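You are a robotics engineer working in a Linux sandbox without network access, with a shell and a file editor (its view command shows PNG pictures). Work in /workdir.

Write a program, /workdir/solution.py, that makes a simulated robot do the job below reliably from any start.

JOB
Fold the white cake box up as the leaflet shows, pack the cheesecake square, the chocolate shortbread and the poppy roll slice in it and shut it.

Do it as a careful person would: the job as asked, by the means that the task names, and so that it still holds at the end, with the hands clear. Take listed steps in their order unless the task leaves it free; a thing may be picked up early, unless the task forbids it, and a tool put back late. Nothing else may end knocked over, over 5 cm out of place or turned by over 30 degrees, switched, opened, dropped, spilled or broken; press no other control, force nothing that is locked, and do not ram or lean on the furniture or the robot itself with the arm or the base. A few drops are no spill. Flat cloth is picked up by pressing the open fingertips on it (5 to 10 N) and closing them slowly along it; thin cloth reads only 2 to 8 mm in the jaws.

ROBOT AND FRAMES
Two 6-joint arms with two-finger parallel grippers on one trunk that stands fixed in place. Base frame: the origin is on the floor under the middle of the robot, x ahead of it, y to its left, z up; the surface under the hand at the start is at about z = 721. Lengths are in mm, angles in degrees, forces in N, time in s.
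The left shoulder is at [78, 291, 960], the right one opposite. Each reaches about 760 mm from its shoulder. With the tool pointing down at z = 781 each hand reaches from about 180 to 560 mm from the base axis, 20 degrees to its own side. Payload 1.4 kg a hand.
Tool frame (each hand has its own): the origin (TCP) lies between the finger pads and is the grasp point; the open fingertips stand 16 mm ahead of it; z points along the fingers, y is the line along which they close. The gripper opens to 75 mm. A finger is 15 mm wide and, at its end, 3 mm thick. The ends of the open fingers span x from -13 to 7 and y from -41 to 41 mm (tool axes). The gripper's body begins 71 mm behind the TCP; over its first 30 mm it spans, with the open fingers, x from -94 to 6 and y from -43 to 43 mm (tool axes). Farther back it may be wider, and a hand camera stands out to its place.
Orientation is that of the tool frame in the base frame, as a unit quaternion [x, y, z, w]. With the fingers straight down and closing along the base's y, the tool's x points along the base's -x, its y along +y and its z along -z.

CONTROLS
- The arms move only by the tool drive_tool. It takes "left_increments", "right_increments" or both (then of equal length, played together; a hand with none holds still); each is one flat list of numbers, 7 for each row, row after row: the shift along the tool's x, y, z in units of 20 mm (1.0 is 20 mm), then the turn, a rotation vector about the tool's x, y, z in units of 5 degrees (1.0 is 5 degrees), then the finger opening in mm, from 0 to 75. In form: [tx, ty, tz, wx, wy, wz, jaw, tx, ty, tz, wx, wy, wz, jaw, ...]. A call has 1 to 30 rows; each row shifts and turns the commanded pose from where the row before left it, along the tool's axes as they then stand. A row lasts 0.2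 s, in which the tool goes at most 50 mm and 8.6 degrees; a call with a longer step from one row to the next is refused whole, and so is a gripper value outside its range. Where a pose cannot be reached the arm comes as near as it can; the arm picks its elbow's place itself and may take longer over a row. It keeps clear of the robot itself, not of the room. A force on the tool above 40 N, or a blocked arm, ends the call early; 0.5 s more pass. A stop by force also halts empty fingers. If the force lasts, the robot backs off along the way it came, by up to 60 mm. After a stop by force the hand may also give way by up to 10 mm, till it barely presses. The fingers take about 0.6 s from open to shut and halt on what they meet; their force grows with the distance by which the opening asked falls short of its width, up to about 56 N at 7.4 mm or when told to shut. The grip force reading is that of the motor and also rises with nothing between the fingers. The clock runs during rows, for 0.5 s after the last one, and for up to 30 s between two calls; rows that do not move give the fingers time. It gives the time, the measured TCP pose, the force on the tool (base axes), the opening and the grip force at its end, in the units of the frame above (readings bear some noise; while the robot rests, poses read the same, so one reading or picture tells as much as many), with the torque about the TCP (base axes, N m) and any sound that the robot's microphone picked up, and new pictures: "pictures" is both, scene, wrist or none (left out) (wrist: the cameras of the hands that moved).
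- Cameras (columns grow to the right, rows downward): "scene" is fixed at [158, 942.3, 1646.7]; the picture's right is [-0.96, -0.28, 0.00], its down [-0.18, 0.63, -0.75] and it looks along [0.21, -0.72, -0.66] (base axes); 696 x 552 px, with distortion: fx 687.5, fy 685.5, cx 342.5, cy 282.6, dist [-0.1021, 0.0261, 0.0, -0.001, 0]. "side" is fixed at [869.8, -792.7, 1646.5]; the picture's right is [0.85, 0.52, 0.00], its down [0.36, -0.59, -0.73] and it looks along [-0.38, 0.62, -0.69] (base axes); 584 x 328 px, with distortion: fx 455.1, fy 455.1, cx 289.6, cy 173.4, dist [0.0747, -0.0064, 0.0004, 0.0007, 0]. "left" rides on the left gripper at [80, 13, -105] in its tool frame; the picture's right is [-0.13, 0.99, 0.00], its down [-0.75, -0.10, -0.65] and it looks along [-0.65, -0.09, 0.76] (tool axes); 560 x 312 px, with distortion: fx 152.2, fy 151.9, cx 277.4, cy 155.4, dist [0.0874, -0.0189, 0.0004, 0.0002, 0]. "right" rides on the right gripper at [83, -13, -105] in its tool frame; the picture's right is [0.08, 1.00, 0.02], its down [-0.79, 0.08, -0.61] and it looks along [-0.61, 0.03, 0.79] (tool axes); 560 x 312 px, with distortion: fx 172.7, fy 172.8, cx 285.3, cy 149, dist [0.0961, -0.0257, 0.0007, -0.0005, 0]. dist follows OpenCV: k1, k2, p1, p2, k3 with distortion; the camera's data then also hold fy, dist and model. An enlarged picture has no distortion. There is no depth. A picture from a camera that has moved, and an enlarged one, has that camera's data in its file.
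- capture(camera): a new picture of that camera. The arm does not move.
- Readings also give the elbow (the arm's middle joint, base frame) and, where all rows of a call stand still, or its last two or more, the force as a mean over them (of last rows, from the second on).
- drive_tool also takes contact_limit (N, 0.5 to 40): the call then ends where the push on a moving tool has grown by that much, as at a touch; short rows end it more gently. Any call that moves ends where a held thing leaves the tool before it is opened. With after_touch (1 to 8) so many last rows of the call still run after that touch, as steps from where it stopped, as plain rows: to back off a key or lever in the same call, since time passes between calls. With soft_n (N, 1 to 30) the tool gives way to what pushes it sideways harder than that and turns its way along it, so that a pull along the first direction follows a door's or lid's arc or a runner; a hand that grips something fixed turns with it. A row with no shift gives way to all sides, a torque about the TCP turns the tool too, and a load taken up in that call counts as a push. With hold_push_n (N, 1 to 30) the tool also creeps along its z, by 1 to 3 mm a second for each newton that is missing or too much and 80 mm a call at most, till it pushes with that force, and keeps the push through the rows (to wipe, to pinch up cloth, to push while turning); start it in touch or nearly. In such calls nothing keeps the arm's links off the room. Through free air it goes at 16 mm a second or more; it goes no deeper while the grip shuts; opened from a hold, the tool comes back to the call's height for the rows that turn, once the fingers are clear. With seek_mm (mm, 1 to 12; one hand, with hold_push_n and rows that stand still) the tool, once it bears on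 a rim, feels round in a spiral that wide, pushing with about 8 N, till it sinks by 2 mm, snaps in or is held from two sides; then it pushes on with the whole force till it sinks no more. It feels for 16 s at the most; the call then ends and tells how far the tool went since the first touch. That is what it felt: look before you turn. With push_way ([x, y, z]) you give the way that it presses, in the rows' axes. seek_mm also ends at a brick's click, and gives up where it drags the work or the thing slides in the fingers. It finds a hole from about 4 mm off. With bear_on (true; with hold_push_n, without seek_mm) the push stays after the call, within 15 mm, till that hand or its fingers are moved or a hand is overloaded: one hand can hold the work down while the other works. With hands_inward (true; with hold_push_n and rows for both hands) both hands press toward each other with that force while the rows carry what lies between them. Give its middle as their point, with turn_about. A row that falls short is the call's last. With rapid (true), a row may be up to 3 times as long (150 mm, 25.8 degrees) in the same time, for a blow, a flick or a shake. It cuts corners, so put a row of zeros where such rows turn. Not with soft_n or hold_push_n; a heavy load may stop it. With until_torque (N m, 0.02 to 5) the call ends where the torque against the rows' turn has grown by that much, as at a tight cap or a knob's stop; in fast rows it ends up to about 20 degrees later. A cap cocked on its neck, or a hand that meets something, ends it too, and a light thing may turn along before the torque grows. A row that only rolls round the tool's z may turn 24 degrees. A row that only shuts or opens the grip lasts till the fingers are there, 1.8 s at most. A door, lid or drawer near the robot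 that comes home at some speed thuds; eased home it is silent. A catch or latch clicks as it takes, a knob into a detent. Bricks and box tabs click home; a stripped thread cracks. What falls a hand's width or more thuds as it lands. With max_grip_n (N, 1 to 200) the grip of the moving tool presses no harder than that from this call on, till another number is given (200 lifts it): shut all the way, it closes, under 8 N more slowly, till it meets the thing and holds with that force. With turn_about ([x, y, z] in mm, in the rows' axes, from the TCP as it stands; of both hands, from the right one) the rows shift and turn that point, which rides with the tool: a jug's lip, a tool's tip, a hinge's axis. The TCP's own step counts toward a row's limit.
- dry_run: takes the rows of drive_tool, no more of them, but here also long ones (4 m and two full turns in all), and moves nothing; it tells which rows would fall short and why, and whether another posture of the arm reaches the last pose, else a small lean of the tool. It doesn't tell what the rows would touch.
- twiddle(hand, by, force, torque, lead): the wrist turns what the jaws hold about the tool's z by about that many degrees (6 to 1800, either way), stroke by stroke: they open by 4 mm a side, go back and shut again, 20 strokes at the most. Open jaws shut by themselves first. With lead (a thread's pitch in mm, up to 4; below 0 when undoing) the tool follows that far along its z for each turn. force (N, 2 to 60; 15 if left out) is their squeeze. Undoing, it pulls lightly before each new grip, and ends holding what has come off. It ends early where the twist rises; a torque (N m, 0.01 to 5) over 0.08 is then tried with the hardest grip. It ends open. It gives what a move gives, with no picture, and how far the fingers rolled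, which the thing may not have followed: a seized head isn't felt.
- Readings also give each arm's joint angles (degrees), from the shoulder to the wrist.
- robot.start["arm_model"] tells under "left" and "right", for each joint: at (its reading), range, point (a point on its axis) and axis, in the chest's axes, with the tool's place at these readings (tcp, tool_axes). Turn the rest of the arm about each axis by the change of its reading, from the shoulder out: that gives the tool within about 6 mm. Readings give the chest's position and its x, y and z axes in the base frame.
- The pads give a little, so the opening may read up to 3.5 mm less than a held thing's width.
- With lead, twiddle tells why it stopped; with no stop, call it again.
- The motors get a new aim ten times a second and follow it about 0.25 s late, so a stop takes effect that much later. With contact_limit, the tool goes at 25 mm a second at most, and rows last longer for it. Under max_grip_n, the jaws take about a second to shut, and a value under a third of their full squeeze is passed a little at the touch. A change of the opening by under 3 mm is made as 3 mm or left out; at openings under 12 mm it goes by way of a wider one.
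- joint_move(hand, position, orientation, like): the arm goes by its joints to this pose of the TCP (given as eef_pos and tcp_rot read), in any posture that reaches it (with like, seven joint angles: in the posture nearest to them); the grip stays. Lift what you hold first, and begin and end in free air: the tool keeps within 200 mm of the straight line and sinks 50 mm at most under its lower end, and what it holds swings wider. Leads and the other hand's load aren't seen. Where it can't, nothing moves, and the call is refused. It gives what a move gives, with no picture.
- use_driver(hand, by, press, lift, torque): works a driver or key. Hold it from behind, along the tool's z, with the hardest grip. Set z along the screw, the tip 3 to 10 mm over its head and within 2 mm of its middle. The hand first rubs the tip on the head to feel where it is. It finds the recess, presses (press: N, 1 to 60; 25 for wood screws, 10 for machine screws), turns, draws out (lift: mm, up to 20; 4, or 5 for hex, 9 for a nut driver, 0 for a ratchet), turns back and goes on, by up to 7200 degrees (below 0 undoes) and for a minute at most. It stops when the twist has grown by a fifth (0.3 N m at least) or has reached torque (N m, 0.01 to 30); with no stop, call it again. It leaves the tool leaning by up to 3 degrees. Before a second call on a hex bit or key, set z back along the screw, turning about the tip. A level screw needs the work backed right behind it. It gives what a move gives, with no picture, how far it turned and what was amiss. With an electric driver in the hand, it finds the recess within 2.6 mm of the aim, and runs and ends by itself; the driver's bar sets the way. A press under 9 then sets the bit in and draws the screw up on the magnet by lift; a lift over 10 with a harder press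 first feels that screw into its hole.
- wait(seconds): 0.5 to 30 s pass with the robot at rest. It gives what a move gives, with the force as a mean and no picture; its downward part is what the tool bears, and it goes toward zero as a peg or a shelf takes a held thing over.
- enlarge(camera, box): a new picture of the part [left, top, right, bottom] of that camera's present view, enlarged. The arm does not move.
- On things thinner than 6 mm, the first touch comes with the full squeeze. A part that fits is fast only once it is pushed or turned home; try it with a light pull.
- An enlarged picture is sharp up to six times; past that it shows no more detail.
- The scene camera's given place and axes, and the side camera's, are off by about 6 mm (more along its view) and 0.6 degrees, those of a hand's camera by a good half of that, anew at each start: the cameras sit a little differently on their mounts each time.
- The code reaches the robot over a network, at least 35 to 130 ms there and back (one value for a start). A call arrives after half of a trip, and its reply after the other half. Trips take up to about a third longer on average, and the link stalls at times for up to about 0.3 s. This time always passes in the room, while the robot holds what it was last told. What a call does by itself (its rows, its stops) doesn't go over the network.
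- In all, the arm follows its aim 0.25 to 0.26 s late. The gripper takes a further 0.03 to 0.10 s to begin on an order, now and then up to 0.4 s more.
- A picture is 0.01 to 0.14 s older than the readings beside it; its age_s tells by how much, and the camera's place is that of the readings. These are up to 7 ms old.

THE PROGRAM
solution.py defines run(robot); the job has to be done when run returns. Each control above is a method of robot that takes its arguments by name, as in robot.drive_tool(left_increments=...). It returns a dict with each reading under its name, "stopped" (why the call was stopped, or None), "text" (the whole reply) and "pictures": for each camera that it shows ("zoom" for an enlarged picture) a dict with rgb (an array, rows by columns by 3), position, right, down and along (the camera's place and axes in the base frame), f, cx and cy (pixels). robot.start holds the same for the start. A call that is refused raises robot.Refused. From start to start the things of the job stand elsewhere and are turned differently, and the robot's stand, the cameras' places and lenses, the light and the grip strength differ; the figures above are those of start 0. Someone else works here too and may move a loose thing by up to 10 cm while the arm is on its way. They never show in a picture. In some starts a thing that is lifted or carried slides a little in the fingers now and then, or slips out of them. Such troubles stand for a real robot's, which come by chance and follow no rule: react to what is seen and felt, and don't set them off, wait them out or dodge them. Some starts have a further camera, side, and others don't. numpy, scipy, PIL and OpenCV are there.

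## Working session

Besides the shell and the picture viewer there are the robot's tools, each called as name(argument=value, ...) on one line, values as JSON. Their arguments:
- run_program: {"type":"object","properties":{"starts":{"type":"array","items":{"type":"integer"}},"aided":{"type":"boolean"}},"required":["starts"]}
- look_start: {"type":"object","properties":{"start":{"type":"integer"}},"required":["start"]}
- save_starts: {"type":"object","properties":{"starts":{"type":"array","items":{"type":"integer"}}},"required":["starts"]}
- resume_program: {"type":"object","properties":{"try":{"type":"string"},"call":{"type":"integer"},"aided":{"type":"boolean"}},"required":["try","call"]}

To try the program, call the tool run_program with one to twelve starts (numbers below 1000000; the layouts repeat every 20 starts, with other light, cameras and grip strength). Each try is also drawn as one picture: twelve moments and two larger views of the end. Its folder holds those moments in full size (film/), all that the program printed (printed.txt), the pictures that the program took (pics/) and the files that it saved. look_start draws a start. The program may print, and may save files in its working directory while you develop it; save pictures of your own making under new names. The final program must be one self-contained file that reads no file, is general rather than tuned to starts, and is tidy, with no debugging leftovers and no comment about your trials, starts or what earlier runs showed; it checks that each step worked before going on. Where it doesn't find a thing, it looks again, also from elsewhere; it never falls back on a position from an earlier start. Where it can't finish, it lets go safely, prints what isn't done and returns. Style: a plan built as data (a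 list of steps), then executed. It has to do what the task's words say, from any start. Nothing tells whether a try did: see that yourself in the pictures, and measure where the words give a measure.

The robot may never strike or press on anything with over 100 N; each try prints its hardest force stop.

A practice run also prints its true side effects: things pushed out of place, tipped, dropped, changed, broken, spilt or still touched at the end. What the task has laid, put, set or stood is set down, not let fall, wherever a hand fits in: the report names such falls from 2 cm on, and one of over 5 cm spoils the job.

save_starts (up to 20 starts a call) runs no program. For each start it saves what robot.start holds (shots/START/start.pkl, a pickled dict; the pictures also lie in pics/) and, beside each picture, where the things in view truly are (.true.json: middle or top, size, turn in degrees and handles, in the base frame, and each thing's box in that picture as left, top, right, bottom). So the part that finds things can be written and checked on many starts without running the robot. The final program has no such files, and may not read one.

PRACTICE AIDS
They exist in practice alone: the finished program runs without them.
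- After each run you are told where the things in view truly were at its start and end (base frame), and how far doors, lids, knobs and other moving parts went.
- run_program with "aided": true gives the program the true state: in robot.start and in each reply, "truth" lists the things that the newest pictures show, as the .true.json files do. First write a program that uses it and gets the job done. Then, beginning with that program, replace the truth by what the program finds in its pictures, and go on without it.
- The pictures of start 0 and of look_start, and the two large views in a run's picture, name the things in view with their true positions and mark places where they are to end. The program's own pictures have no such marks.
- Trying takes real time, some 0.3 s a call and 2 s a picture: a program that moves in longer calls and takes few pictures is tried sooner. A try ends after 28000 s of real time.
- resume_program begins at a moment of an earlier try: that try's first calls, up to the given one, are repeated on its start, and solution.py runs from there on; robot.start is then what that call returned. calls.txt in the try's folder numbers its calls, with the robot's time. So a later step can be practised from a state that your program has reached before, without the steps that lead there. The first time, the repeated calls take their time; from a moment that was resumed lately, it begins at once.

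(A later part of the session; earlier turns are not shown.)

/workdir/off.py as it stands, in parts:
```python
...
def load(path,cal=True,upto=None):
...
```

View /workdir/pics/m.png

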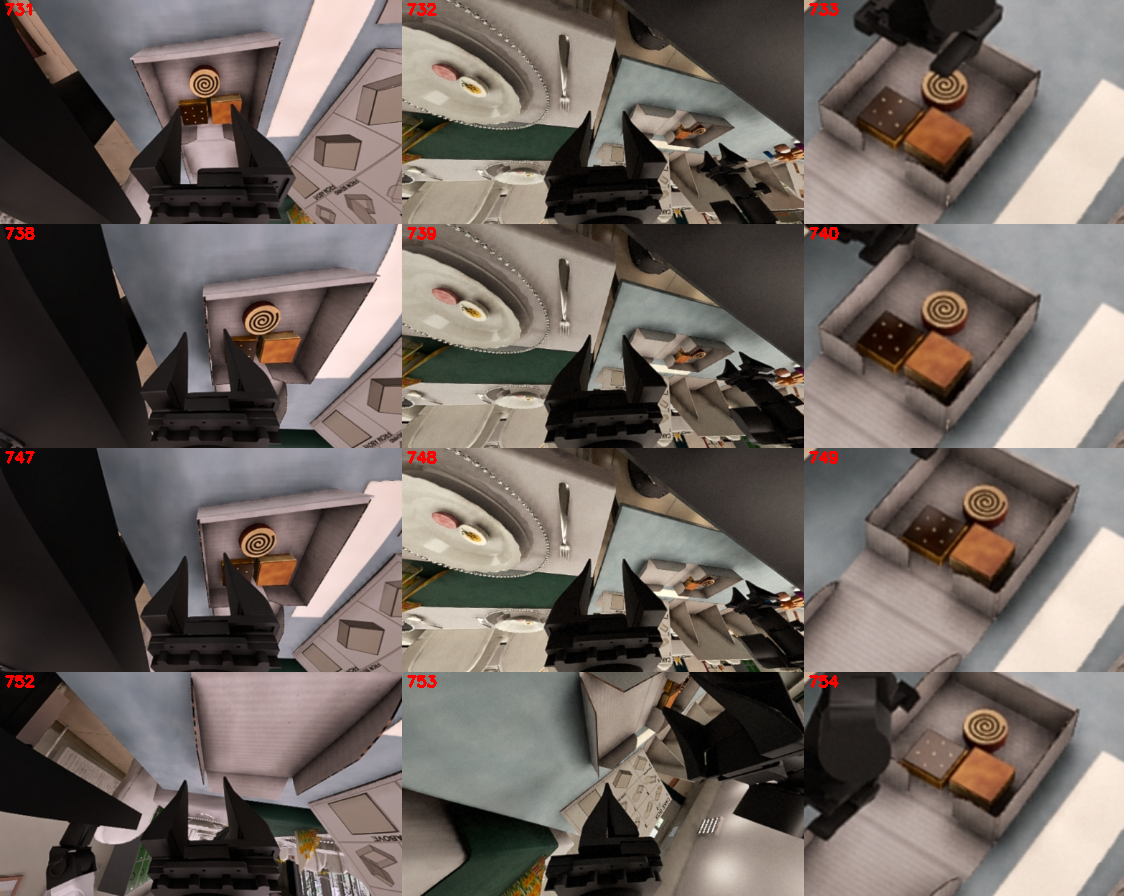

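run_program(starts=[290,291,292,293,294,295,296,297,298,299])

```text
start 290: the program ran to its end; ended at 1353 s after 872 calls; force stops 1, the hardest at 40 N; side effects: none; picture: runs/106_start290/film.png
truly, at the start (base frame, mm): white cake box middle [365.0, 168.0, 718.0], turned 164.0 degrees; cheesecake square middle [557.0, 148.0, 729.0], turned -171.0 degrees; white cake box inside top [365.0, 167.0, 719.0], turned 164.0 degrees; chocolate shortbread middle [514.0, -57.0, 730.0], turned -109.0 degrees; poppy roll slice middle [434.0, -184.0, 729.0], turned -1.0 degrees; white cake box right side middle [257.0, 199.0, 718.0], turned to 0.0 degrees (shut 90.0, open 0.0); white cake box front wall middle [397.0, 279.0, 718.0], turned to -0.0 degrees (shut 90.0, open 0.0); white cake box back wall middle [332.0, 57.0, 718.0], turned to -0.0 degrees (shut 90.0, open 0.0); white cake box left side middle [472.0, 136.0, 718.0], turned to 0.0 degrees (shut 90.0, open 0.0); white cake box lid middle [301.0, -51.0, 718.0], turned to 0.0 degrees (shut 90.0, open 0.0); white cake box wall top middle [405.0, 306.0, 718.0], turned to -0.0 degrees (shut 90.0, open 0.0); white cake box right front ear middle [290.0, 311.0, 718.0], turned to -0.0 degrees (shut 90.0, open 0.0); white cake box lid flap middle [271.0, -154.0, 718.0], turned to 0.0 degrees (shut 90.0, open 0.0); white cake box right back ear middle [225.0, 89.0, 718.0], turned to 0.0 degrees (shut 90.0, open 0.0); white cake box left lid wing middle [399.0, -84.0, 718.0], turned to 0.0 degrees (shut 90.0, open 0.0); white cake box inner wall middle [413.0, 333.0, 718.0], turned to -0.0 degrees (shut 90.0, open 0.0)
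truly, at the end (base frame, mm): white cake box middle [333.0, 169.0, 718.0], turned -179.0 degrees; cheesecake square middle [372.0, 134.0, 730.0], turned 178.0 degrees; white cake box inside top [333.0, 168.0, 719.0], turned -179.0 degrees; chocolate shortbread middle [299.0, 131.0, 730.0], turned -89.0 degrees; poppy roll slice middle [333.0, 197.0, 730.0], turned 78.0 degrees; white cake box wall top middle [332.0, 257.0, 770.0], turned to 88.4 degrees (shut 90.0, open 0.0); white cake box right front ear middle [276.0, 256.0, 744.0], turned to 89.6 degrees (shut 90.0, open 0.0); white cake box front wall middle [332.0, 259.0, 744.0], turned to 89.5 degrees (shut 90.0, open 0.0); white cake box lid flap middle [332.0, 251.0, 747.0], turned to 87.2 degrees (shut 90.0, open 0.0); white cake box inner wall middle [332.0, 254.0, 745.0], turned to 90.8 degrees (shut 90.0, open 0.0); white cake box left front ear middle [389.0, 257.0, 744.0], turned to 89.6 degrees (shut 90.0, open 0.0); white cake box right lid wing middle [254.0, 167.0, 749.0], turned to 98.5 degrees (shut 90.0, open 0.0); white cake box right side middle [247.0, 168.0, 744.0], turned to 90.0 degrees (shut 90.0, open 0.0); white cake box lid middle [333.0, 164.0, 770.0], turned to 92.7 degrees (shut 90.0, open 0.0); fork middle [77.0, -498.0, 764.0], turned -15.0 degrees; white cake box left lid wing middle [414.0, 168.0, 749.0], turned to 96.1 degrees (shut 90.0, open 0.0)
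truly, parts that move: white cake box right side turns from 90 (shut) to 0 (open) degrees: 0 at the start, 0 to 151.9 on the way, 90 at the end; white cake box front wall turns from 90 (shut) to 0 (open) degrees: -0 at the start, -0 to 90.3 on the way, 89.5 at the end; white cake box back wall turns from 90 (shut) to 0 (open) degrees: -0 at the start, -17.7 to 90.5 on the way, 87.8 at the end; white cake box left side turns from 90 (shut) to 0 (open) degrees: 0 at the start, 0 to 151.2 on the way, 90.4 at the end; white cake box lid turns from 90 (shut) to 0 (open) degrees: 0 at the start, -3 to 92.7 on the way, 92.7 at the end; white cake box wall top turns from 90 (shut) to 0 (open) degrees: -0 at the start, -0 to 100.4 on the way, 88.4 at the end; white cake box right front ear turns from 90 (shut) to 0 (open) degrees: -0 at the start, -26 to 159.5 on the way, 89.6 at the end; white cake box lid flap turns from 90 (shut) to 0 (open) degrees: 0 at the start, 0 to 120.6 on the way, 87.2 at the end
Trouble on trying to prise the near side off the table: stopped in row 13 (left hand): the force on the tool passed its limit at 40 N (the readings are from after the stop); the commanded pose is now the measured one
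Trouble on trying to take the pastries off the card: the poppy roll slice has moved
Trouble on trying to pack the cheesecake square: stopped in row 6 (left hand): the held thing left the tool; the commanded pose is now the measured one
The box is folded, packed and shut.

start 291: the program ran to its end; ended at 1083 s after 701 calls; force stops 0; side effects: none; picture: runs/106_start291/film.png
truly, at the start (base frame, mm): white cake box middle [291.0, 139.0, 721.0], turned -172.0 degrees; cheesecake square middle [519.0, 40.0, 734.0], turned -83.0 degrees; white cake box inside top [291.0, 138.0, 722.0], turned -172.0 degrees; chocolate shortbread middle [495.0, 227.0, 733.0], turned 104.0 degrees; poppy roll slice middle [523.0, -107.0, 731.0], turned -107.0 degrees; white cake box lid middle [321.0, -86.0, 721.0], turned to 0.0 degrees (shut 90.0, open 0.0); white cake box front wall middle [276.0, 254.0, 721.0], turned to -0.0 degrees (shut 90.0, open 0.0); white cake box wall top middle [272.0, 282.0, 721.0], turned to -0.0 degrees (shut 90.0, open 0.0); white cake box left front ear middle [387.0, 269.0, 721.0], turned to -0.0 degrees (shut 90.0, open 0.0); white cake box back wall middle [306.0, 25.0, 721.0], turned to -0.0 degrees (shut 90.0, open 0.0); white cake box inner wall middle [269.0, 310.0, 721.0], turned to -0.0 degrees (shut 90.0, open 0.0); white cake box left lid wing middle [424.0, -77.0, 721.0], turned to 0.0 degrees (shut 90.0, open 0.0); white cake box left side middle [402.0, 154.0, 721.0], turned to 0.0 degrees (shut 90.0, open 0.0); white cake box right lid wing middle [219.0, -104.0, 721.0], turned to 0.0 degrees (shut 90.0, open 0.0); white cake box lid flap middle [335.0, -193.0, 721.0], turned to 0.0 degrees (shut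 90.0, open 0.0); white cake box left back ear middle [417.0, 40.0, 721.0], turned to 0.0 degrees (shut 90.0, open 0.0)
truly, at the end (base frame, mm): white cake box middle [349.0, 155.0, 721.0], turned -175.0 degrees; cheesecake square middle [388.0, 124.0, 734.0], turned -85.0 degrees; white cake box inside top [349.0, 153.0, 722.0], turned -175.0 degrees; chocolate shortbread middle [319.0, 117.0, 733.0], turned 94.0 degrees; poppy roll slice middle [345.0, 186.0, 733.0], turned -14.0 degrees; white cake box wall top middle [342.0, 242.0, 773.0], turned to 88.3 degrees (shut 90.0, open 0.0); fork middle [273.0, -471.0, 766.0], turned 7.0 degrees; white cake box right front ear middle [285.0, 237.0, 747.0], turned to 89.6 degrees (shut 90.0, open 0.0); white cake box front wall middle [341.0, 244.0, 747.0], turned to 89.5 degrees (shut 90.0, open 0.0); white cake box lid flap middle [342.0, 236.0, 752.0], turned to 87.7 degrees (shut 90.0, open 0.0); white cake box inner wall middle [342.0, 239.0, 748.0], turned to 90.9 degrees (shut 90.0, open 0.0); white cake box left front ear middle [398.0, 246.0, 746.0], turned to 89.6 degrees (shut 90.0, open 0.0); white cake box right lid wing middle [270.0, 146.0, 753.0], turned to 97.5 degrees (shut 90.0, open 0.0); white cake box right side middle [263.0, 147.0, 747.0], turned to 90.3 degrees (shut 90.0, open 0.0); white cake box lid middle [349.0, 149.0, 773.0], turned to 92.1 degrees (shut 90.0, open 0.0); white cake box left lid wing middle [429.0, 160.0, 753.0], turned to 96.3 degrees (shut 90.0, open 0.0)
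truly, parts that move: white cake box lid turns from 90 (shut) to 0 (open) degrees: 0 at the start, -2.3 to 92.1 on the way, 92.1 at the end; white cake box front wall turns from 90 (shut) to 0 (open) degrees: -0 at the start, -1.2 to 90.5 on the way, 89.5 at the end; white cake box wall top turns from 90 (shut) to 0 (open) degrees: -0 at the start, -0 to 102.4 on the way, 88.3 at the end; white cake box left front ear turns from 90 (shut) to 0 (open) degrees: -0 at the start, -22.9 to 159.9 on the way, 89.6 at the end; white cake box back wall turns from 90 (shut) to 0 (open) degrees: -0 at the start, -6.6 to 90.5 on the way, 87.7 at the end; white cake box inner wall turns from 90 (shut) to 0 (open) degrees: -0 at the start, -0 to 106.7 on the way, 90.9 at the end; white cake box left lid wing turns from 90 (shut) to 0 (open) degrees: 0 at the start, 0 to 164.7 on the way, 96.3 at the end; white cake box left side turns from 90 (shut) to 0 (open) degrees: 0 at the start, 0 to 150.7 on the way, 90.8 at the end
The box is folded, packed and shut.

start 292: the program ran to its end; ended at 1101 s after 730 calls; force stops 0; side effects: none; picture: runs/106_start292/film.png
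truly, at the start (base frame, mm): white cake box middle [369.0, 17.0, 722.0], turned 175.0 degrees; cheesecake square middle [599.0, 23.0, 734.0], turned -178.0 degrees; white cake box inside top [369.0, 16.0, 723.0], turned 175.0 degrees; chocolate shortbread middle [589.0, 115.0, 732.0], turned -84.0 degrees; poppy roll slice middle [575.0, -102.0, 732.0], turned -52.0 degrees; white cake box wall top middle [381.0, 161.0, 722.0], turned to -0.0 degrees (shut 90.0, open 0.0); white cake box front wall middle [379.0, 132.0, 722.0], turned to -0.0 degrees (shut 90.0, open 0.0); white cake box back wall middle [359.0, -98.0, 722.0], turned to -0.0 degrees (shut 90.0, open 0.0); white cake box inner wall middle [384.0, 189.0, 722.0], turned to -0.0 degrees (shut 90.0, open 0.0); white cake box right back ear middle [248.0, -88.0, 722.0], turned to 0.0 degrees (shut 90.0, open 0.0); white cake box right front ear middle [268.0, 143.0, 722.0], turned to -0.0 degrees (shut 90.0, open 0.0); white cake box lid middle [350.0, -210.0, 722.0], turned to 0.0 degrees (shut 90.0, open 0.0); white cake box left front ear middle [490.0, 124.0, 722.0], turned to -0.0 degrees (shut 90.0, open 0.0); white cake box right lid wing middle [247.0, -205.0, 722.0], turned to 0.0 degrees (shut 90.0, open 0.0); white cake box right side middle [257.0, 27.0, 722.0], turned to 0.0 degrees (shut 90.0, open 0.0); white cake box left back ear middle [471.0, -107.0, 722.0], turned to 0.0 degrees (shut 90.0, open 0.0)
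truly, at the end (base frame, mm): white cake box middle [370.0, 142.0, 722.0], turned -179.0 degrees; cheesecake square middle [407.0, 109.0, 734.0], turned -178.0 degrees; white cake box inside top [370.0, 140.0, 723.0], turned -179.0 degrees; chocolate shortbread middle [336.0, 107.0, 732.0], turned -88.0 degrees; poppy roll slice middle [367.0, 176.0, 732.0], turned 10.0 degrees; white cake box wall top middle [368.0, 229.0, 774.0], turned to 89.7 degrees (shut 90.0, open 0.0); white cake box right front ear middle [312.0, 228.0, 747.0], turned to 89.6 degrees (shut 90.0, open 0.0); white cake box front wall middle [368.0, 231.0, 748.0], turned to 89.5 degrees (shut 90.0, open 0.0); white cake box inner wall middle [368.0, 226.0, 748.0], turned to 89.5 degrees (shut 90.0, open 0.0); white cake box lid flap middle [368.0, 223.0, 748.0], turned to 86.6 degrees (shut 90.0, open 0.0); white cake box left front ear middle [424.0, 230.0, 747.0], turned to 89.6 degrees (shut 90.0, open 0.0); white cake box right lid wing middle [290.0, 138.0, 751.0], turned to 98.4 degrees (shut 90.0, open 0.0); white cake box right side middle [284.0, 140.0, 748.0], turned to 91.3 degrees (shut 90.0, open 0.0); white cake box lid middle [370.0, 136.0, 772.0], turned to 93.3 degrees (shut 90.0, open 0.0); fork middle [376.0, -560.0, 766.0], turned 7.0 degrees; white cake box left lid wing middle [450.0, 141.0, 751.0], turned to 97.3 degrees (shut 90.0, open 0.0)
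truly, parts that move: white cake box wall top turns from 90 (shut) to 0 (open) degrees: -0 at the start, -0 to 102 on the way, 89.7 at the end; white cake box front wall turns from 90 (shut) to 0 (open) degrees: -0 at the start, -0 to 90.5 on the way, 89.5 at the end; white cake box back wall turns from 90 (shut) to 0 (open) degrees: -0 at the start, -6.8 to 90.5 on the way, 87.8 at the end; white cake box inner wall turns from 90 (shut) to 0 (open) degrees: -0 at the start, -0 to 106.6 on the way, 89.5 at the end; white cake box right back ear turns from 90 (shut) to 0 (open) degrees: 0 at the start, -12.8 to 159.4 on the way, 89.5 at the end; white cake box right front ear turns from 90 (shut) to 0 (open) degrees: -0 at the start, -12.8 to 159.1 on the way, 89.6 at the end; white cake box lid turns from 90 (shut) to 0 (open) degrees: 0 at the start, -3 to 93.3 on the way, 93.3 at the end; white cake box left front ear turns from 90 (shut) to 0 (open) degrees: -0 at the start, -17.9 to 159.3 on the way, 89.6 at the end
The box is folded, packed and shut.

start 293: the program ran to its end; ended at 1199 s after 781 calls; force stops 0; side effects: none; picture: runs/106_start293/film.png
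truly, at the start (base frame, mm): white cake box middle [345.0, 120.0, 721.0], turned 155.0 degrees; cheesecake square middle [375.0, -227.0, 733.0], turned -51.0 degrees; white cake box inside top [344.0, 119.0, 722.0], turned 155.0 degrees; chocolate shortbread middle [541.0, -11.0, 733.0], turned -112.0 degrees; poppy roll slice middle [590.0, 154.0, 731.0], turned -14.0 degrees; white cake box front wall middle [394.0, 224.0, 721.0], turned to -0.0 degrees (shut 90.0, open 0.0); white cake box wall top middle [406.0, 250.0, 721.0], turned to -0.0 degrees (shut 90.0, open 0.0); white cake box right front ear middle [293.0, 273.0, 721.0], turned to -0.0 degrees (shut 90.0, open 0.0); white cake box inner wall middle [418.0, 275.0, 721.0], turned to -0.0 degrees (shut 90.0, open 0.0); white cake box right side middle [244.0, 167.0, 721.0], turned to 0.0 degrees (shut 90.0, open 0.0); white cake box left lid wing middle [340.0, -134.0, 721.0], turned to 0.0 degrees (shut 90.0, open 0.0); white cake box left front ear middle [496.0, 178.0, 721.0], turned to -0.0 degrees (shut 90.0, open 0.0); white cake box lid middle [248.0, -87.0, 721.0], turned to 0.0 degrees (shut 90.0, open 0.0); white cake box left side middle [446.0, 72.0, 721.0], turned to -0.0 degrees (shut 90.0, open 0.0); white cake box lid flap middle [203.0, -184.0, 721.0], turned to 0.0 degrees (shut 90.0, open 0.0); white cake box back wall middle [296.0, 15.0, 721.0], turned to -0.0 degrees (shut 90.0, open 0.0)
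truly, at the end (base frame, mm): white cake box middle [345.0, 119.0, 721.0], turned -175.0 degrees; cheesecake square middle [384.0, 87.0, 735.0], turned 5.0 degrees; white cake box inside top [346.0, 118.0, 722.0], turned -175.0 degrees; chocolate shortbread middle [313.0, 80.0, 733.0], turned -84.0 degrees; poppy roll slice middle [343.0, 146.0, 733.0], turned -66.0 degrees; white cake box wall top middle [338.0, 206.0, 774.0], turned to 88.0 degrees (shut 90.0, open 0.0); white cake box right front ear middle [281.0, 201.0, 747.0], turned to 89.6 degrees (shut 90.0, open 0.0); white cake box front wall middle [338.0, 208.0, 748.0], turned to 89.5 degrees (shut 90.0, open 0.0); white cake box lid flap middle [339.0, 200.0, 751.0], turned to 87.5 degrees (shut 90.0, open 0.0); white cake box inner wall middle [338.0, 203.0, 748.0], turned to 91.2 degrees (shut 90.0, open 0.0); white cake box left front ear middle [395.0, 211.0, 747.0], turned to 89.6 degrees (shut 90.0, open 0.0); fork middle [115.0, -506.0, 767.0], turned -14.0 degrees; white cake box lid middle [346.0, 113.0, 773.0], turned to 92.3 degrees (shut 90.0, open 0.0); white cake box right lid wing middle [266.0, 110.0, 753.0], turned to 97.3 degrees (shut 90.0, open 0.0); white cake box right side middle [260.0, 112.0, 748.0], turned to 89.6 degrees (shut 90.0, open 0.0); white cake box left lid wing middle [426.0, 124.0, 753.0], turned to 96.2 degrees (shut 90.0, open 0.0)
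truly, parts that move: white cake box front wall turns from 90 (shut) to 0 (open) degrees: -0 at the start, -0 to 90.3 on the way, 89.5 at the end; white cake box wall top turns from 90 (shut) to 0 (open) degrees: -0 at the start, -0 to 101 on the way, 88 at the end; white cake box right front ear turns from 90 (shut) to 0 (open) degrees: -0 at the start, -16.7 to 159.2 on the way, 89.6 at the end; white cake box inner wall turns from 90 (shut) to 0 (open) degrees: -0 at the start, -0 to 107.9 on the way, 91.2 at the end; white cake box right side turns from 90 (shut) to 0 (open) degrees: 0 at the start, 0 to 148.2 on the way, 89.6 at the end; white cake box left lid wing turns from 90 (shut) to 0 (open) degrees: 0 at the start, 0 to 164.7 on the way, 96.2 at the end; white cake box left front ear turns from 90 (shut) to 0 (open) degrees: -0 at the start, -27.5 to 160 on the way, 89.6 at the end; white cake box lid turns from 90 (shut) to 0 (open) degrees: 0 at the start, -1.7 to 92.3 on the way, 92.3 at the end
The box is folded, packed and shut.

start 294: the program ran to its end; ended at 1217 s after 823 calls; force stops 0; side effects: none; picture: runs/106_start294/film.png
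truly, at the start (base frame, mm): white cake box middle [285.0, 33.0, 718.0], turned 175.0 degrees; cheesecake square middle [354.0, -326.0, 729.0], turned 157.0 degrees; white cake box inside top [285.0, 32.0, 719.0], turned 175.0 degrees; chocolate shortbread middle [449.0, -127.0, 729.0], turned 170.0 degrees; poppy roll slice middle [483.0, 89.0, 727.0], turned -56.0 degrees; white cake box front wall middle [296.0, 148.0, 718.0], turned to -0.0 degrees (shut 90.0, open 0.0); white cake box wall top middle [299.0, 176.0, 718.0], turned to -0.0 degrees (shut 90.0, open 0.0); white cake box inner wall middle [301.0, 204.0, 718.0], turned to -0.0 degrees (shut 90.0, open 0.0); white cake box left front ear middle [407.0, 138.0, 718.0], turned to -0.0 degrees (shut 90.0, open 0.0); white cake box left side middle [397.0, 22.0, 718.0], turned to 0.0 degrees (shut 90.0, open 0.0); white cake box right front ear middle [185.0, 160.0, 718.0], turned to -0.0 degrees (shut 90.0, open 0.0); white cake box lid middle [263.0, -194.0, 718.0], turned to 0.0 degrees (shut 90.0, open 0.0); white cake box right side middle [173.0, 44.0, 718.0], turned to 0.0 degrees (shut 90.0, open 0.0); white cake box back wall middle [274.0, -82.0, 718.0], turned to -0.0 degrees (shut 90.0, open 0.0); white cake box left lid wing middle [366.0, -207.0, 718.0], turned to 0.0 degrees (shut 90.0, open 0.0); white cake box left back ear middle [385.0, -92.0, 718.0], turned to 0.0 degrees (shut 90.0, open 0.0)
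truly, at the end (base frame, mm): white cake box middle [297.0, 159.0, 718.0], turned -175.0 degrees; cheesecake square middle [334.0, 126.0, 731.0], turned -174.0 degrees; white cake box inside top [297.0, 158.0, 719.0], turned -175.0 degrees; chocolate shortbread middle [270.0, 120.0, 729.0], turned -174.0 degrees; poppy roll slice middle [293.0, 183.0, 729.0], turned -122.0 degrees; white cake box wall top middle [289.0, 246.0, 771.0], turned to 89.7 degrees (shut 90.0, open 0.0); white cake box front wall middle [289.0, 248.0, 745.0], turned to 89.5 degrees (shut 90.0, open 0.0); white cake box lid flap middle [290.0, 240.0, 748.0], turned to 87.4 degrees (shut 90.0, open 0.0); white cake box inner wall middle [289.0, 243.0, 745.0], turned to 89.5 degrees (shut 90.0, open 0.0); white cake box right front ear middle [233.0, 241.0, 744.0], turned to 89.6 degrees (shut 90.0, open 0.0); white cake box left front ear middle [345.0, 251.0, 744.0], turned to 89.6 degrees (shut 90.0, open 0.0); white cake box lid middle [297.0, 153.0, 770.0], turned to 92.4 degrees (shut 90.0, open 0.0); white cake box right lid wing middle [217.0, 150.0, 750.0], turned to 96.8 degrees (shut 90.0, open 0.0); white cake box right side middle [212.0, 151.0, 745.0], turned to 90.5 degrees (shut 90.0, open 0.0); white cake box left lid wing middle [377.0, 164.0, 750.0], turned to 96.2 degrees (shut 90.0, open 0.0); white cake box left side middle [382.0, 167.0, 745.0], turned to 90.9 degrees (shut 90.0, open 0.0)
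truly, parts that move: white cake box front wall turns from 90 (shut) to 0 (open) degrees: -0 at the start, -0 to 90.5 on the way, 89.5 at the end; white cake box wall top turns from 90 (shut) to 0 (open) degrees: -0 at the start, -0 to 102.1 on the way, 89.7 at the end; white cake box inner wall turns from 90 (shut) to 0 (open) degrees: -0 at the start, -0 to 107.8 on the way, 89.5 at the end; white cake box left front ear turns from 90 (shut) to 0 (open) degrees: -0 at the start, -14.4 to 160.2 on the way, 89.6 at the end; white cake box left side turns from 90 (shut) to 0 (open) degrees: 0 at the start, 0 to 144.8 on the way, 90.9 at the end; white cake box right front ear turns from 90 (shut) to 0 (open) degrees: -0 at the start, -15.3 to 159.3 on the way, 89.6 at the end; white cake box lid turns from 90 (shut) to 0 (open) degrees: 0 at the start, -2.9 to 92.4 on the way, 92.4 at the end; white cake box right side turns from 90 (shut) to 0 (open) degrees: 0 at the start, 0 to 148 on the way, 90.5 at the end
The box is folded, packed and shut.

start 295: the program ran to its end; ended at 1102 s after 737 calls; force stops 0; side effects: none; picture: runs/106_start295/film.png
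truly, at the start (base frame, mm): white cake box middle [363.0, 201.0, 714.0], turned -180.0 degrees; cheesecake square middle [538.0, -24.0, 725.0], turned 103.0 degrees; white cake box inside top [363.0, 200.0, 715.0], turned -180.0 degrees; chocolate shortbread middle [562.0, 145.0, 725.0], turned 160.0 degrees; poppy roll slice middle [539.0, 266.0, 725.0], turned 116.0 degrees; white cake box right lid wing middle [262.0, -31.0, 714.0], turned to 0.0 degrees (shut 90.0, open 0.0); white cake box lid middle [365.0, -27.0, 714.0], turned to 0.0 degrees (shut 90.0, open 0.0); white cake box right back ear middle [252.0, 85.0, 714.0], turned to 0.0 degrees (shut 90.0, open 0.0); white cake box lid flap middle [365.0, -135.0, 714.0], turned to 0.0 degrees (shut 90.0, open 0.0); white cake box back wall middle [364.0, 85.0, 714.0], turned to -0.0 degrees (shut 90.0, open 0.0); white cake box left lid wing middle [468.0, -30.0, 714.0], turned to 0.0 degrees (shut 90.0, open 0.0); white cake box front wall middle [363.0, 316.0, 714.0], turned to -0.0 degrees (shut 90.0, open 0.0); white cake box right front ear middle [251.0, 317.0, 714.0], turned to -0.0 degrees (shut 90.0, open 0.0); white cake box wall top middle [363.0, 345.0, 714.0], turned to -0.0 degrees (shut 90.0, open 0.0); white cake box inner wall middle [362.0, 373.0, 714.0], turned to -0.0 degrees (shut 90.0, open 0.0); white cake box right side middle [251.0, 200.0, 714.0], turned to 0.0 degrees (shut 90.0, open 0.0)
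truly, at the end (base frame, mm): white cake box middle [353.0, 142.0, 714.0], turned -180.0 degrees; cheesecake square middle [392.0, 107.0, 727.0], turned 92.0 degrees; white cake box inside top [353.0, 141.0, 715.0], turned -180.0 degrees; chocolate shortbread middle [319.0, 104.0, 725.0], turned -179.0 degrees; poppy roll slice middle [351.0, 173.0, 725.0], turned 44.0 degrees; white cake box wall top middle [353.0, 230.0, 766.0], turned to 87.4 degrees (shut 90.0, open 0.0); white cake box right front ear middle [296.0, 229.0, 740.0], turned to 89.6 degrees (shut 90.0, open 0.0); white cake box front wall middle [353.0, 232.0, 740.0], turned to 89.5 degrees (shut 90.0, open 0.0); white cake box lid flap middle [353.0, 223.0, 744.0], turned to 87.5 degrees (shut 90.0, open 0.0); white cake box inner wall middle [353.0, 227.0, 741.0], turned to 91.8 degrees (shut 90.0, open 0.0); white cake box left front ear middle [409.0, 229.0, 740.0], turned to 89.6 degrees (shut 90.0, open 0.0); white cake box right lid wing middle [273.0, 140.0, 745.0], turned to 97.9 degrees (shut 90.0, open 0.0); white cake box right side middle [267.0, 142.0, 740.0], turned to 90.6 degrees (shut 90.0, open 0.0); white cake box lid middle [353.0, 136.0, 766.0], turned to 92.3 degrees (shut 90.0, open 0.0); fork middle [426.0, -494.0, 759.0], turned 15.0 degrees; white cake box left lid wing middle [433.0, 140.0, 745.0], turned to 97.8 degrees (shut 90.0, open 0.0)
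truly, parts that move: white cake box right lid wing turns from 90 (shut) to 0 (open) degrees: 0 at the start, 0 to 167 on the way, 97.9 at the end; white cake box lid turns from 90 (shut) to 0 (open) degrees: 0 at the start, -2.9 to 92.4 on the way, 92.3 at the end; white cake box right back ear turns from 90 (shut) to 0 (open) degrees: 0 at the start, -28.6 to 158.3 on the way, 91.6 at the end; white cake box lid flap turns from 90 (shut) to 0 (open) degrees: 0 at the start, 0 to 128.7 on the way, 87.5 at the end; white cake box back wall turns from 90 (shut) to 0 (open) degrees: -0 at the start, -4.3 to 90.5 on the way, 87.8 at the end; white cake box left lid wing turns from 90 (shut) to 0 (open) degrees: 0 at the start, 0 to 167.1 on the way, 97.8 at the end; white cake box front wall turns from 90 (shut) to 0 (open) degrees: -0 at the start, -0 to 90.5 on the way, 89.5 at the end; white cake box right front ear turns from 90 (shut) to 0 (open) degrees: -0 at the start, -28.1 to 159.2 on the way, 89.6 at the end
The box is folded, packed and shut.

start 296: the program ran to its end; ended at 1166 s after 807 calls; force stops 0; side effects: none; picture: runs/106_start296/film.png
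truly, at the start (base frame, mm): white cake box middle [301.0, -9.0, 721.0], turned 166.0 degrees; cheesecake square middle [494.0, 203.0, 732.0], turned -166.0 degrees; white cake box inside top [301.0, -10.0, 722.0], turned 166.0 degrees; chocolate shortbread middle [518.0, 101.0, 731.0], turned -164.0 degrees; poppy roll slice middle [534.0, -28.0, 732.0], turned -141.0 degrees; white cake box inner wall middle [343.0, 157.0, 721.0], turned to -0.0 degrees (shut 90.0, open 0.0); white cake box wall top middle [336.0, 130.0, 721.0], turned to -0.0 degrees (shut 90.0, open 0.0); white cake box front wall middle [329.0, 103.0, 721.0], turned to -0.0 degrees (shut 90.0, open 0.0); white cake box left front ear middle [438.0, 76.0, 721.0], turned to -0.0 degrees (shut 90.0, open 0.0); white cake box right front ear middle [221.0, 131.0, 721.0], turned to -0.0 degrees (shut 90.0, open 0.0); white cake box back wall middle [273.0, -121.0, 721.0], turned to -0.0 degrees (shut 90.0, open 0.0); white cake box right back ear middle [165.0, -93.0, 721.0], turned to 0.0 degrees (shut 90.0, open 0.0); white cake box right side middle [192.0, 18.0, 721.0], turned to 0.0 degrees (shut 90.0, open 0.0); white cake box left back ear middle [381.0, -148.0, 721.0], turned to 0.0 degrees (shut 90.0, open 0.0); white cake box left side middle [410.0, -37.0, 721.0], turned to -0.0 degrees (shut 90.0, open 0.0); white cake box lid middle [245.0, -230.0, 721.0], turned to 0.0 degrees (shut 90.0, open 0.0)
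truly, at the end (base frame, mm): white cake box middle [361.0, 157.0, 721.0], turned -172.0 degrees; cheesecake square middle [400.0, 126.0, 733.0], turned -171.0 degrees; white cake box inside top [361.0, 156.0, 722.0], turned -172.0 degrees; chocolate shortbread middle [334.0, 117.0, 731.0], turned -171.0 degrees; poppy roll slice middle [357.0, 183.0, 732.0], turned 136.0 degrees; white cake box wall top middle [348.0, 244.0, 773.0], turned to 87.8 degrees (shut 90.0, open 0.0); white cake box front wall middle [347.0, 246.0, 747.0], turned to 89.5 degrees (shut 90.0, open 0.0); white cake box inner wall middle [348.0, 241.0, 747.0], turned to 91.4 degrees (shut 90.0, open 0.0); white cake box lid flap middle [349.0, 238.0, 748.0], turned to 86.7 degrees (shut 90.0, open 0.0); white cake box left front ear middle [404.0, 252.0, 746.0], turned to 89.6 degrees (shut 90.0, open 0.0); white cake box lid middle [361.0, 152.0, 771.0], turned to 93.2 degrees (shut 90.0, open 0.0); white cake box right lid wing middle [282.0, 144.0, 751.0], turned to 98.0 degrees (shut 90.0, open 0.0); white cake box right side middle [276.0, 145.0, 747.0], turned to 90.8 degrees (shut 90.0, open 0.0); fork middle [270.0, -555.0, 766.0], turned 4.0 degrees; white cake box left lid wing middle [440.0, 167.0, 751.0], turned to 96.9 degrees (shut 90.0, open 0.0); white cake box left side middle [445.0, 170.0, 747.0], turned to 90.8 degrees (shut 90.0, open 0.0)
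truly, parts that move: white cake box inner wall turns from 90 (shut) to 0 (open) degrees: -0 at the start, -0 to 107.8 on the way, 91.4 at the end; white cake box wall top turns from 90 (shut) to 0 (open) degrees: -0 at the start, -0.1 to 102.5 on the way, 87.8 at the end; white cake box front wall turns from 90 (shut) to 0 (open) degrees: -0 at the start, -0 to 90.5 on the way, 89.5 at the end; white cake box left front ear turns from 90 (shut) to 0 (open) degrees: -0 at the start, -27.5 to 159.7 on the way, 89.6 at the end; white cake box right front ear turns from 90 (shut) to 0 (open) degrees: -0 at the start, -27 to 160.9 on the way, 89.6 at the end; white cake box back wall turns from 90 (shut) to 0 (open) degrees: -0 at the start, -21.7 to 90.5 on the way, 87.8 at the end; white cake box right back ear turns from 90 (shut) to 0 (open) degrees: 0 at the start, -27.5 to 157.4 on the way, 90.1 at the end; white cake box right side turns from 90 (shut) to 0 (open) degrees: 0 at the start, 0 to 152.1 on the way, 90.8 at the end
Trouble on trying to pack the cheesecake square: the cheesecake square has moved
Trouble on trying to pack the chocolate shortbread: stopped in row 5 (left hand): the held thing left the tool; the commanded pose is now the measured one
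Trouble on trying to pack the chocolate shortbread: stopped in row 6 (left hand): the held thing left the tool; the commanded pose is now the measured one
The box is folded, packed and shut.

start 297: the program ran to its end; ended at 1209 s after 814 calls; force stops 0; side effects: none; picture: runs/106_start297/film.png
truly, at the start (base frame, mm): white cake box middle [394.0, 118.0, 723.0], turned -176.0 degrees; cheesecake square middle [617.0, 191.0, 736.0], turned 112.0 degrees; white cake box inside top [394.0, 117.0, 724.0], turned -176.0 degrees; chocolate shortbread middle [591.0, 285.0, 733.0], turned 96.0 degrees; poppy roll slice middle [621.0, -96.0, 733.0], turned 0.0 degrees; white cake box right back ear middle [290.0, -4.0, 723.0], turned to 0.0 degrees (shut 90.0, open 0.0); white cake box right lid wing middle [307.0, -120.0, 723.0], turned to 0.0 degrees (shut 90.0, open 0.0); white cake box right front ear middle [274.0, 227.0, 723.0], turned to -0.0 degrees (shut 90.0, open 0.0); white cake box right side middle [282.0, 111.0, 723.0], turned to 0.0 degrees (shut 90.0, open 0.0); white cake box front wall middle [386.0, 234.0, 723.0], turned to -0.0 degrees (shut 90.0, open 0.0); white cake box back wall middle [402.0, 3.0, 723.0], turned to -0.0 degrees (shut 90.0, open 0.0); white cake box wall top middle [384.0, 262.0, 723.0], turned to -0.0 degrees (shut 90.0, open 0.0); white cake box lid middle [409.0, -109.0, 723.0], turned to 0.0 degrees (shut 90.0, open 0.0); white cake box inner wall middle [382.0, 290.0, 723.0], turned to -0.0 degrees (shut 90.0, open 0.0); white cake box lid flap middle [417.0, -217.0, 723.0], turned to 0.0 degrees (shut 90.0, open 0.0); white cake box left front ear middle [497.0, 242.0, 723.0], turned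 to -0.0 degrees (shut 90.0, open 0.0)
truly, at the end (base frame, mm): white cake box middle [350.0, 115.0, 723.0], turned -179.0 degrees; cheesecake square middle [384.0, 82.0, 736.0], turned 92.0 degrees; white cake box inside top [350.0, 114.0, 724.0], turned -179.0 degrees; chocolate shortbread middle [315.0, 80.0, 735.0], turned 91.0 degrees; poppy roll slice middle [347.0, 149.0, 735.0], turned 80.0 degrees; white cake box wall top middle [348.0, 202.0, 775.0], turned to 88.2 degrees (shut 90.0, open 0.0); white cake box right front ear middle [291.0, 201.0, 749.0], turned to 89.6 degrees (shut 90.0, open 0.0); white cake box front wall middle [348.0, 205.0, 749.0], turned to 89.5 degrees (shut 90.0, open 0.0); white cake box inner wall middle [348.0, 199.0, 750.0], turned to 91.0 degrees (shut 90.0, open 0.0); white cake box lid flap middle [348.0, 196.0, 752.0], turned to 87.2 degrees (shut 90.0, open 0.0); fork middle [379.0, -491.0, 769.0], turned 6.0 degrees; white cake box left front ear middle [404.0, 204.0, 749.0], turned to 89.6 degrees (shut 90.0, open 0.0); white cake box right lid wing middle [270.0, 111.0, 754.0], turned to 97.7 degrees (shut 90.0, open 0.0); white cake box right side middle [264.0, 113.0, 749.0], turned to 90.6 degrees (shut 90.0, open 0.0); white cake box lid middle [350.0, 109.0, 775.0], turned to 92.7 degrees (shut 90.0, open 0.0); white cake box left lid wing middle [430.0, 115.0, 754.0], turned to 97.7 degrees (shut 90.0, open 0.0)
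truly, parts that move: white cake box right back ear turns from 90 (shut) to 0 (open) degrees: 0 at the start, -19.8 to 159.1 on the way, 89.5 at the end; white cake box right lid wing turns from 90 (shut) to 0 (open) degrees: 0 at the start, 0 to 167.2 on the way, 97.7 at the end; white cake box right front ear turns from 90 (shut) to 0 (open) degrees: -0 at the start, -19.3 to 159.7 on the way, 89.6 at the end; white cake box right side turns from 90 (shut) to 0 (open) degrees: 0 at the start, 0 to 149.2 on the way, 90.6 at the end; white cake box front wall turns from 90 (shut) to 0 (open) degrees: -0 at the start, -0 to 90.2 on the way, 89.5 at the end; white cake box back wall turns from 90 (shut) to 0 (open) degrees: -0 at the start, -6.8 to 90.5 on the way, 87.7 at the end; white cake box wall top turns from 90 (shut) to 0 (open) degrees: -0 at the start, -0 to 100.8 on the way, 88.2 at the end; white cake box lid turns from 90 (shut) to 0 (open) degrees: 0 at the start, -2.9 to 92.7 on the way, 92.7 at the end
The box is folded, packed and shut.

start 298: the program ran to its end; ended at 1115 s after 748 calls; force stops 0; side effects: none; picture: runs/106_start298/film.png
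truly, at the start (base frame, mm): white cake box middle [264.0, 30.0, 728.0], turned -174.0 degrees; cheesecake square middle [507.0, 130.0, 741.0], turned -83.0 degrees; white cake box inside top [264.0, 29.0, 729.0], turned -174.0 degrees; chocolate shortbread middle [518.0, 38.0, 738.0], turned -92.0 degrees; poppy roll slice middle [504.0, -137.0, 738.0], turned -94.0 degrees; white cake box front wall middle [251.0, 145.0, 728.0], turned to -0.0 degrees (shut 90.0, open 0.0); white cake box left front ear middle [362.0, 158.0, 728.0], turned to -0.0 degrees (shut 90.0, open 0.0); white cake box wall top middle [248.0, 174.0, 728.0], turned to -0.0 degrees (shut 90.0, open 0.0); white cake box left side middle [375.0, 43.0, 728.0], turned to 0.0 degrees (shut 90.0, open 0.0); white cake box inner wall middle [245.0, 201.0, 728.0], turned to -0.0 degrees (shut 90.0, open 0.0); white cake box lid middle [289.0, -196.0, 728.0], turned to 0.0 degrees (shut 90.0, open 0.0); white cake box back wall middle [277.0, -85.0, 728.0], turned to -0.0 degrees (shut 90.0, open 0.0); white cake box left lid wing middle [392.0, -188.0, 728.0], turned to 0.0 degrees (shut 90.0, open 0.0); white cake box left back ear middle [388.0, -72.0, 728.0], turned to 0.0 degrees (shut 90.0, open 0.0); white cake box right lid wing middle [187.0, -211.0, 728.0], turned to 0.0 degrees (shut 90.0, open 0.0); white cake box right front ear middle [140.0, 134.0, 728.0], turned to -0.0 degrees (shut 90.0, open 0.0)
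truly, at the end (base frame, mm): white cake box middle [341.0, 156.0, 728.0], turned -174.0 degrees; cheesecake square middle [382.0, 125.0, 741.0], turned -84.0 degrees; white cake box inside top [341.0, 155.0, 729.0], turned -174.0 degrees; chocolate shortbread middle [314.0, 116.0, 738.0], turned -84.0 degrees; poppy roll slice middle [335.0, 188.0, 740.0], turned -14.0 degrees; white cake box wall top middle [331.0, 243.0, 780.0], turned to 87.9 degrees (shut 90.0, open 0.0); white cake box right front ear middle [275.0, 236.0, 754.0], turned to 89.6 degrees (shut 90.0, open 0.0); white cake box front wall middle [331.0, 245.0, 754.0], turned to 89.5 degrees (shut 90.0, open 0.0); white cake box lid flap middle [332.0, 237.0, 759.0], turned to 87.9 degrees (shut 90.0, open 0.0); white cake box inner wall middle [332.0, 240.0, 755.0], turned to 91.3 degrees (shut 90.0, open 0.0); white cake box left front ear middle [387.0, 249.0, 753.0], turned to 89.6 degrees (shut 90.0, open 0.0); fork middle [282.0, -539.0, 774.0], turned 7.0 degrees; white cake box lid middle [342.0, 150.0, 781.0], turned to 91.9 degrees (shut 90.0, open 0.0); white cake box right lid wing middle [262.0, 145.0, 760.0], turned to 97.0 degrees (shut 90.0, open 0.0); white cake box right side middle [256.0, 146.0, 754.0], turned to 90.3 degrees (shut 90.0, open 0.0); white cake box left lid wing middle [421.0, 163.0, 760.0], turned to 96.6 degrees (shut 90.0, open 0.0)
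truly, parts that move: white cake box front wall turns from 90 (shut) to 0 (open) degrees: -0 at the start, -0 to 90.3 on the way, 89.5 at the end; white cake box left front ear turns from 90 (shut) to 0 (open) degrees: -0 at the start, -27 to 159.1 on the way, 89.6 at the end; white cake box wall top turns from 90 (shut) to 0 (open) degrees: -0 at the start, -0 to 101.2 on the way, 87.9 at the end; white cake box left side turns from 90 (shut) to 0 (open) degrees: 0 at the start, 0 to 152.2 on the way, 90.8 at the end; white cake box inner wall turns from 90 (shut) to 0 (open) degrees: -0 at the start, -0 to 107.4 on the way, 91.3 at the end; white cake box lid turns from 90 (shut) to 0 (open) degrees: 0 at the start, -3 to 91.9 on the way, 91.9 at the end; white cake box back wall turns from 90 (shut) to 0 (open) degrees: -0 at the start, -5.6 to 90.5 on the way, 87.7 at the end; white cake box left lid wing turns from 90 (shut) to 0 (open) degrees: 0 at the start, 0 to 164.5 on the way, 96.6 at the end
Trouble on trying to turn the far front ear in: left hand out of reach, approached as far as the arm can: row 3 (row 3: the arm would meet the other arm; short by 10.0 mm and 2.0 degrees)
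The box is folded, packed and shut.

start 299: the program ran to its end; ended at 1122 s after 745 calls; force stops 0; side effects: none; picture: runs/106_start299/film.png
truly, at the start (base frame, mm): white cake box middle [411.0, 53.0, 728.0], turned -178.0 degrees; cheesecake square middle [595.0, 160.0, 739.0], turned -83.0 degrees; white cake box inside top [411.0, 52.0, 729.0], turned -178.0 degrees; chocolate shortbread middle [609.0, -47.0, 739.0], turned -102.0 degrees; poppy roll slice middle [599.0, -126.0, 740.0], turned -172.0 degrees; white cake box front wall middle [407.0, 169.0, 728.0], turned to -0.0 degrees (shut 90.0, open 0.0); white cake box lid middle [417.0, -174.0, 728.0], turned to 0.0 degrees (shut 90.0, open 0.0); white cake box right lid wing middle [314.0, -181.0, 728.0], turned to 0.0 degrees (shut 90.0, open 0.0); white cake box wall top middle [406.0, 197.0, 728.0], turned to -0.0 degrees (shut 90.0, open 0.0); white cake box right front ear middle [295.0, 167.0, 728.0], turned to -0.0 degrees (shut 90.0, open 0.0); white cake box inner wall middle [406.0, 225.0, 728.0], turned to -0.0 degrees (shut 90.0, open 0.0); white cake box back wall middle [414.0, -62.0, 728.0], turned to -0.0 degrees (shut 90.0, open 0.0); white cake box right back ear middle [302.0, -65.0, 728.0], turned to 0.0 degrees (shut 90.0, open 0.0); white cake box right side middle [299.0, 50.0, 728.0], turned to 0.0 degrees (shut 90.0, open 0.0); white cake box lid flap middle [421.0, -282.0, 728.0], turned to 0.0 degrees (shut 90.0, open 0.0); white cake box left front ear middle [519.0, 173.0, 728.0], turned to -0.0 degrees (shut 90.0, open 0.0)
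truly, at the end (base frame, mm): white cake box middle [353.0, 139.0, 728.0], turned -178.0 degrees; cheesecake square middle [391.0, 108.0, 740.0], turned -88.0 degrees; white cake box inside top [353.0, 138.0, 729.0], turned -178.0 degrees; chocolate shortbread middle [315.0, 104.0, 739.0], turned -89.0 degrees; poppy roll slice middle [354.0, 169.0, 740.0], turned -84.0 degrees; white cake box wall top middle [351.0, 227.0, 780.0], turned to 87.3 degrees (shut 90.0, open 0.0); white cake box right front ear middle [295.0, 225.0, 753.0], turned to 89.6 degrees (shut 90.0, open 0.0); white cake box front wall middle [351.0, 229.0, 754.0], turned to 89.5 degrees (shut 90.0, open 0.0); white cake box lid flap middle [351.0, 220.0, 760.0], turned to 88.0 degrees (shut 90.0, open 0.0); white cake box inner wall middle [351.0, 224.0, 755.0], turned to 91.9 degrees (shut 90.0, open 0.0); white cake box left front ear middle [407.0, 228.0, 753.0], turned to 89.6 degrees (shut 90.0, open 0.0); white cake box right lid wing middle [274.0, 135.0, 760.0], turned to 97.6 degrees (shut 90.0, open 0.0); white cake box right side middle [268.0, 137.0, 754.0], turned to 90.8 degrees (shut 90.0, open 0.0); white cake box lid middle [353.0, 134.0, 781.0], turned to 91.8 degrees (shut 90.0, open 0.0); fork middle [296.0, -575.0, 773.0], turned 0.0 degrees; white cake box left lid wing middle [433.0, 140.0, 760.0], turned to 97.6 degrees (shut 90.0, open 0.0)
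truly, parts that move: white cake box front wall turns from 90 (shut) to 0 (open) degrees: -0 at the start, -0 to 90.3 on the way, 89.5 at the end; white cake box lid turns from 90 (shut) to 0 (open) degrees: 0 at the start, -3 to 91.8 on the way, 91.8 at the end; white cake box right lid wing turns from 90 (shut) to 0 (open) degrees: 0 at the start, 0 to 167.1 on the way, 97.6 at the end; white cake box wall top turns from 90 (shut) to 0 (open) degrees: -0 at the start, -0 to 100.6 on the way, 87.3 at the end; white cake box right front ear turns from 90 (shut) to 0 (open) degrees: -0 at the start, -18.1 to 159.4 on the way, 89.6 at the end; white cake box inner wall turns from 90 (shut) to 0 (open) degrees: -0 at the start, -0 to 108.4 on the way, 91.9 at the end; white cake box back wall turns from 90 (shut) to 0 (open) degrees: -0 at the start, -4.2 to 90.5 on the way, 87.7 at the end; white cake box right back ear turns from 90 (shut) to 0 (open) degrees: 0 at the start, -18.6 to 158.2 on the way, 89.5 at the end
Trouble on trying to pack the cheesecake square: stopped in row 5 (left hand): the held thing left the tool; the commanded pose is now the measured one
The box is folded, packed and shut.
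```

```bash
cd /workdir; python3 - <<'E'
import glob,json,cv2,numpy as np
ends={280:(368,128),281:(329,127),282:(345,227),283:(368,144),284:(373,126),285:(369,43),286:(382,143),287:(382,146),288:(358,160),289:(334,87),290:(333,169),291:(349,155),292:(370,142),293:(345,119),294:(297,159),295:(353,142),296:(361,157),297:(350,115),298:(341,156),299:(353,139)}
tiles=[]
for s,(x,y) in ends.items():
    d=glob.glob(f'runs/10[56]_start{s}')[0]
    sc=sorted(glob.glob(d+'/pics/*_scene.png'))
    best=None
    n=int(sc[-3].split('/')[-1][:3])
    for k,c in ((n-2,'left'),(n-1,'right')):
        f=f'{d}/pics/{k:03d}_{c}'
        j=json.load(open(f+'.json'))
        p=np.array([x,y,735.])-j['position']
        z=p@j['along']; fx=j.get('f',j.get('fx'))
        u,v=j['cx']+fx*(p@j['right'])/z, j['cy']+fx*(p@j['down'])/z
        if best is None or np.linalg.norm(p)<best[0]: best=(np.linalg.norm(p),f,u,v)
    _,f,u,v=best
    I=cv2.getRectSubPix(cv2.imread(f+'.png'),(220,170),(float(np.clip(u,110,450)),float(np.clip(v,85,227))))
    I=cv2.resize(I,(256,198),interpolation=cv2.INTER_CUBIC); cv2.putText(I,str(s),(4,16),0,.6,(0,0,255),2); tiles.append(I)
cv2.imwrite('pics/inside20.png',np.vstack([np.hstack(tiles[i:i+5]) for i in range(0,20,5)]))
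E
cmp solution.py old/solution_105.py && echo same
```

```text
same
```

View /workdir/pics/inside20.png

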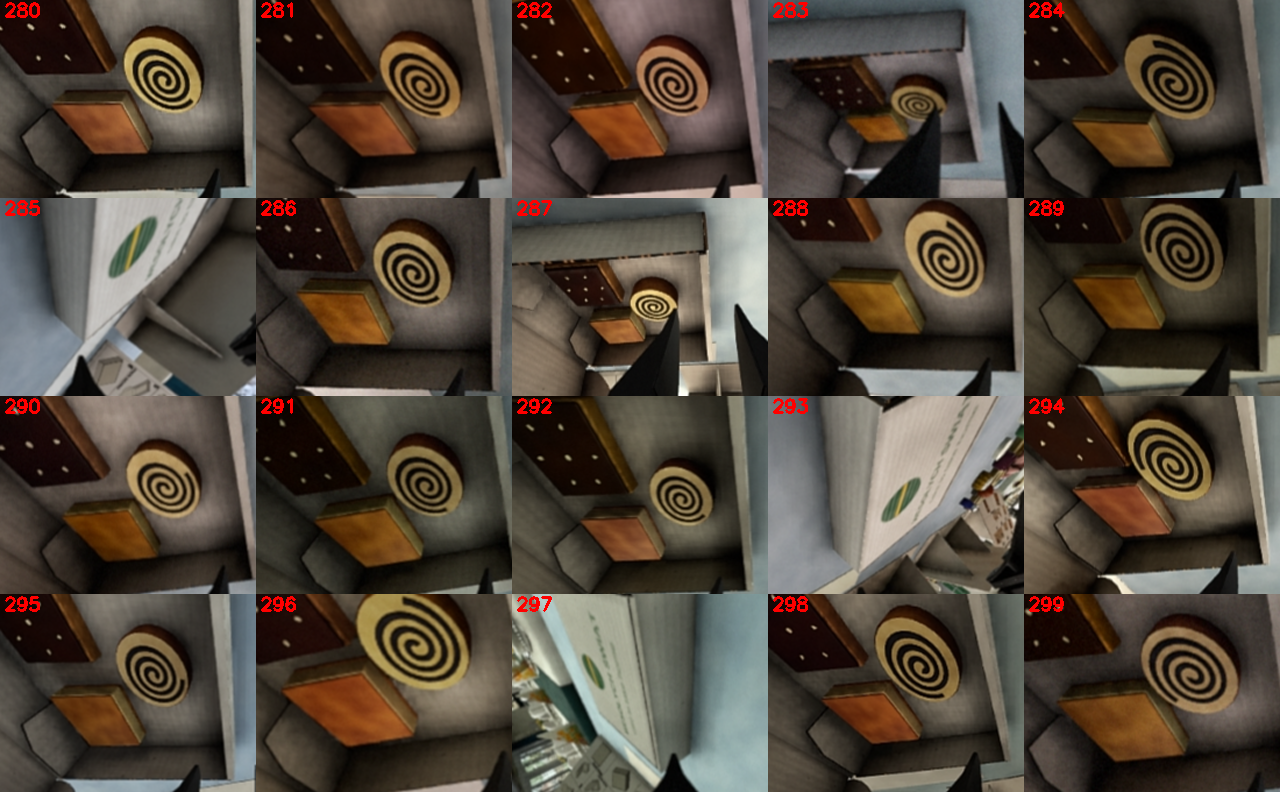

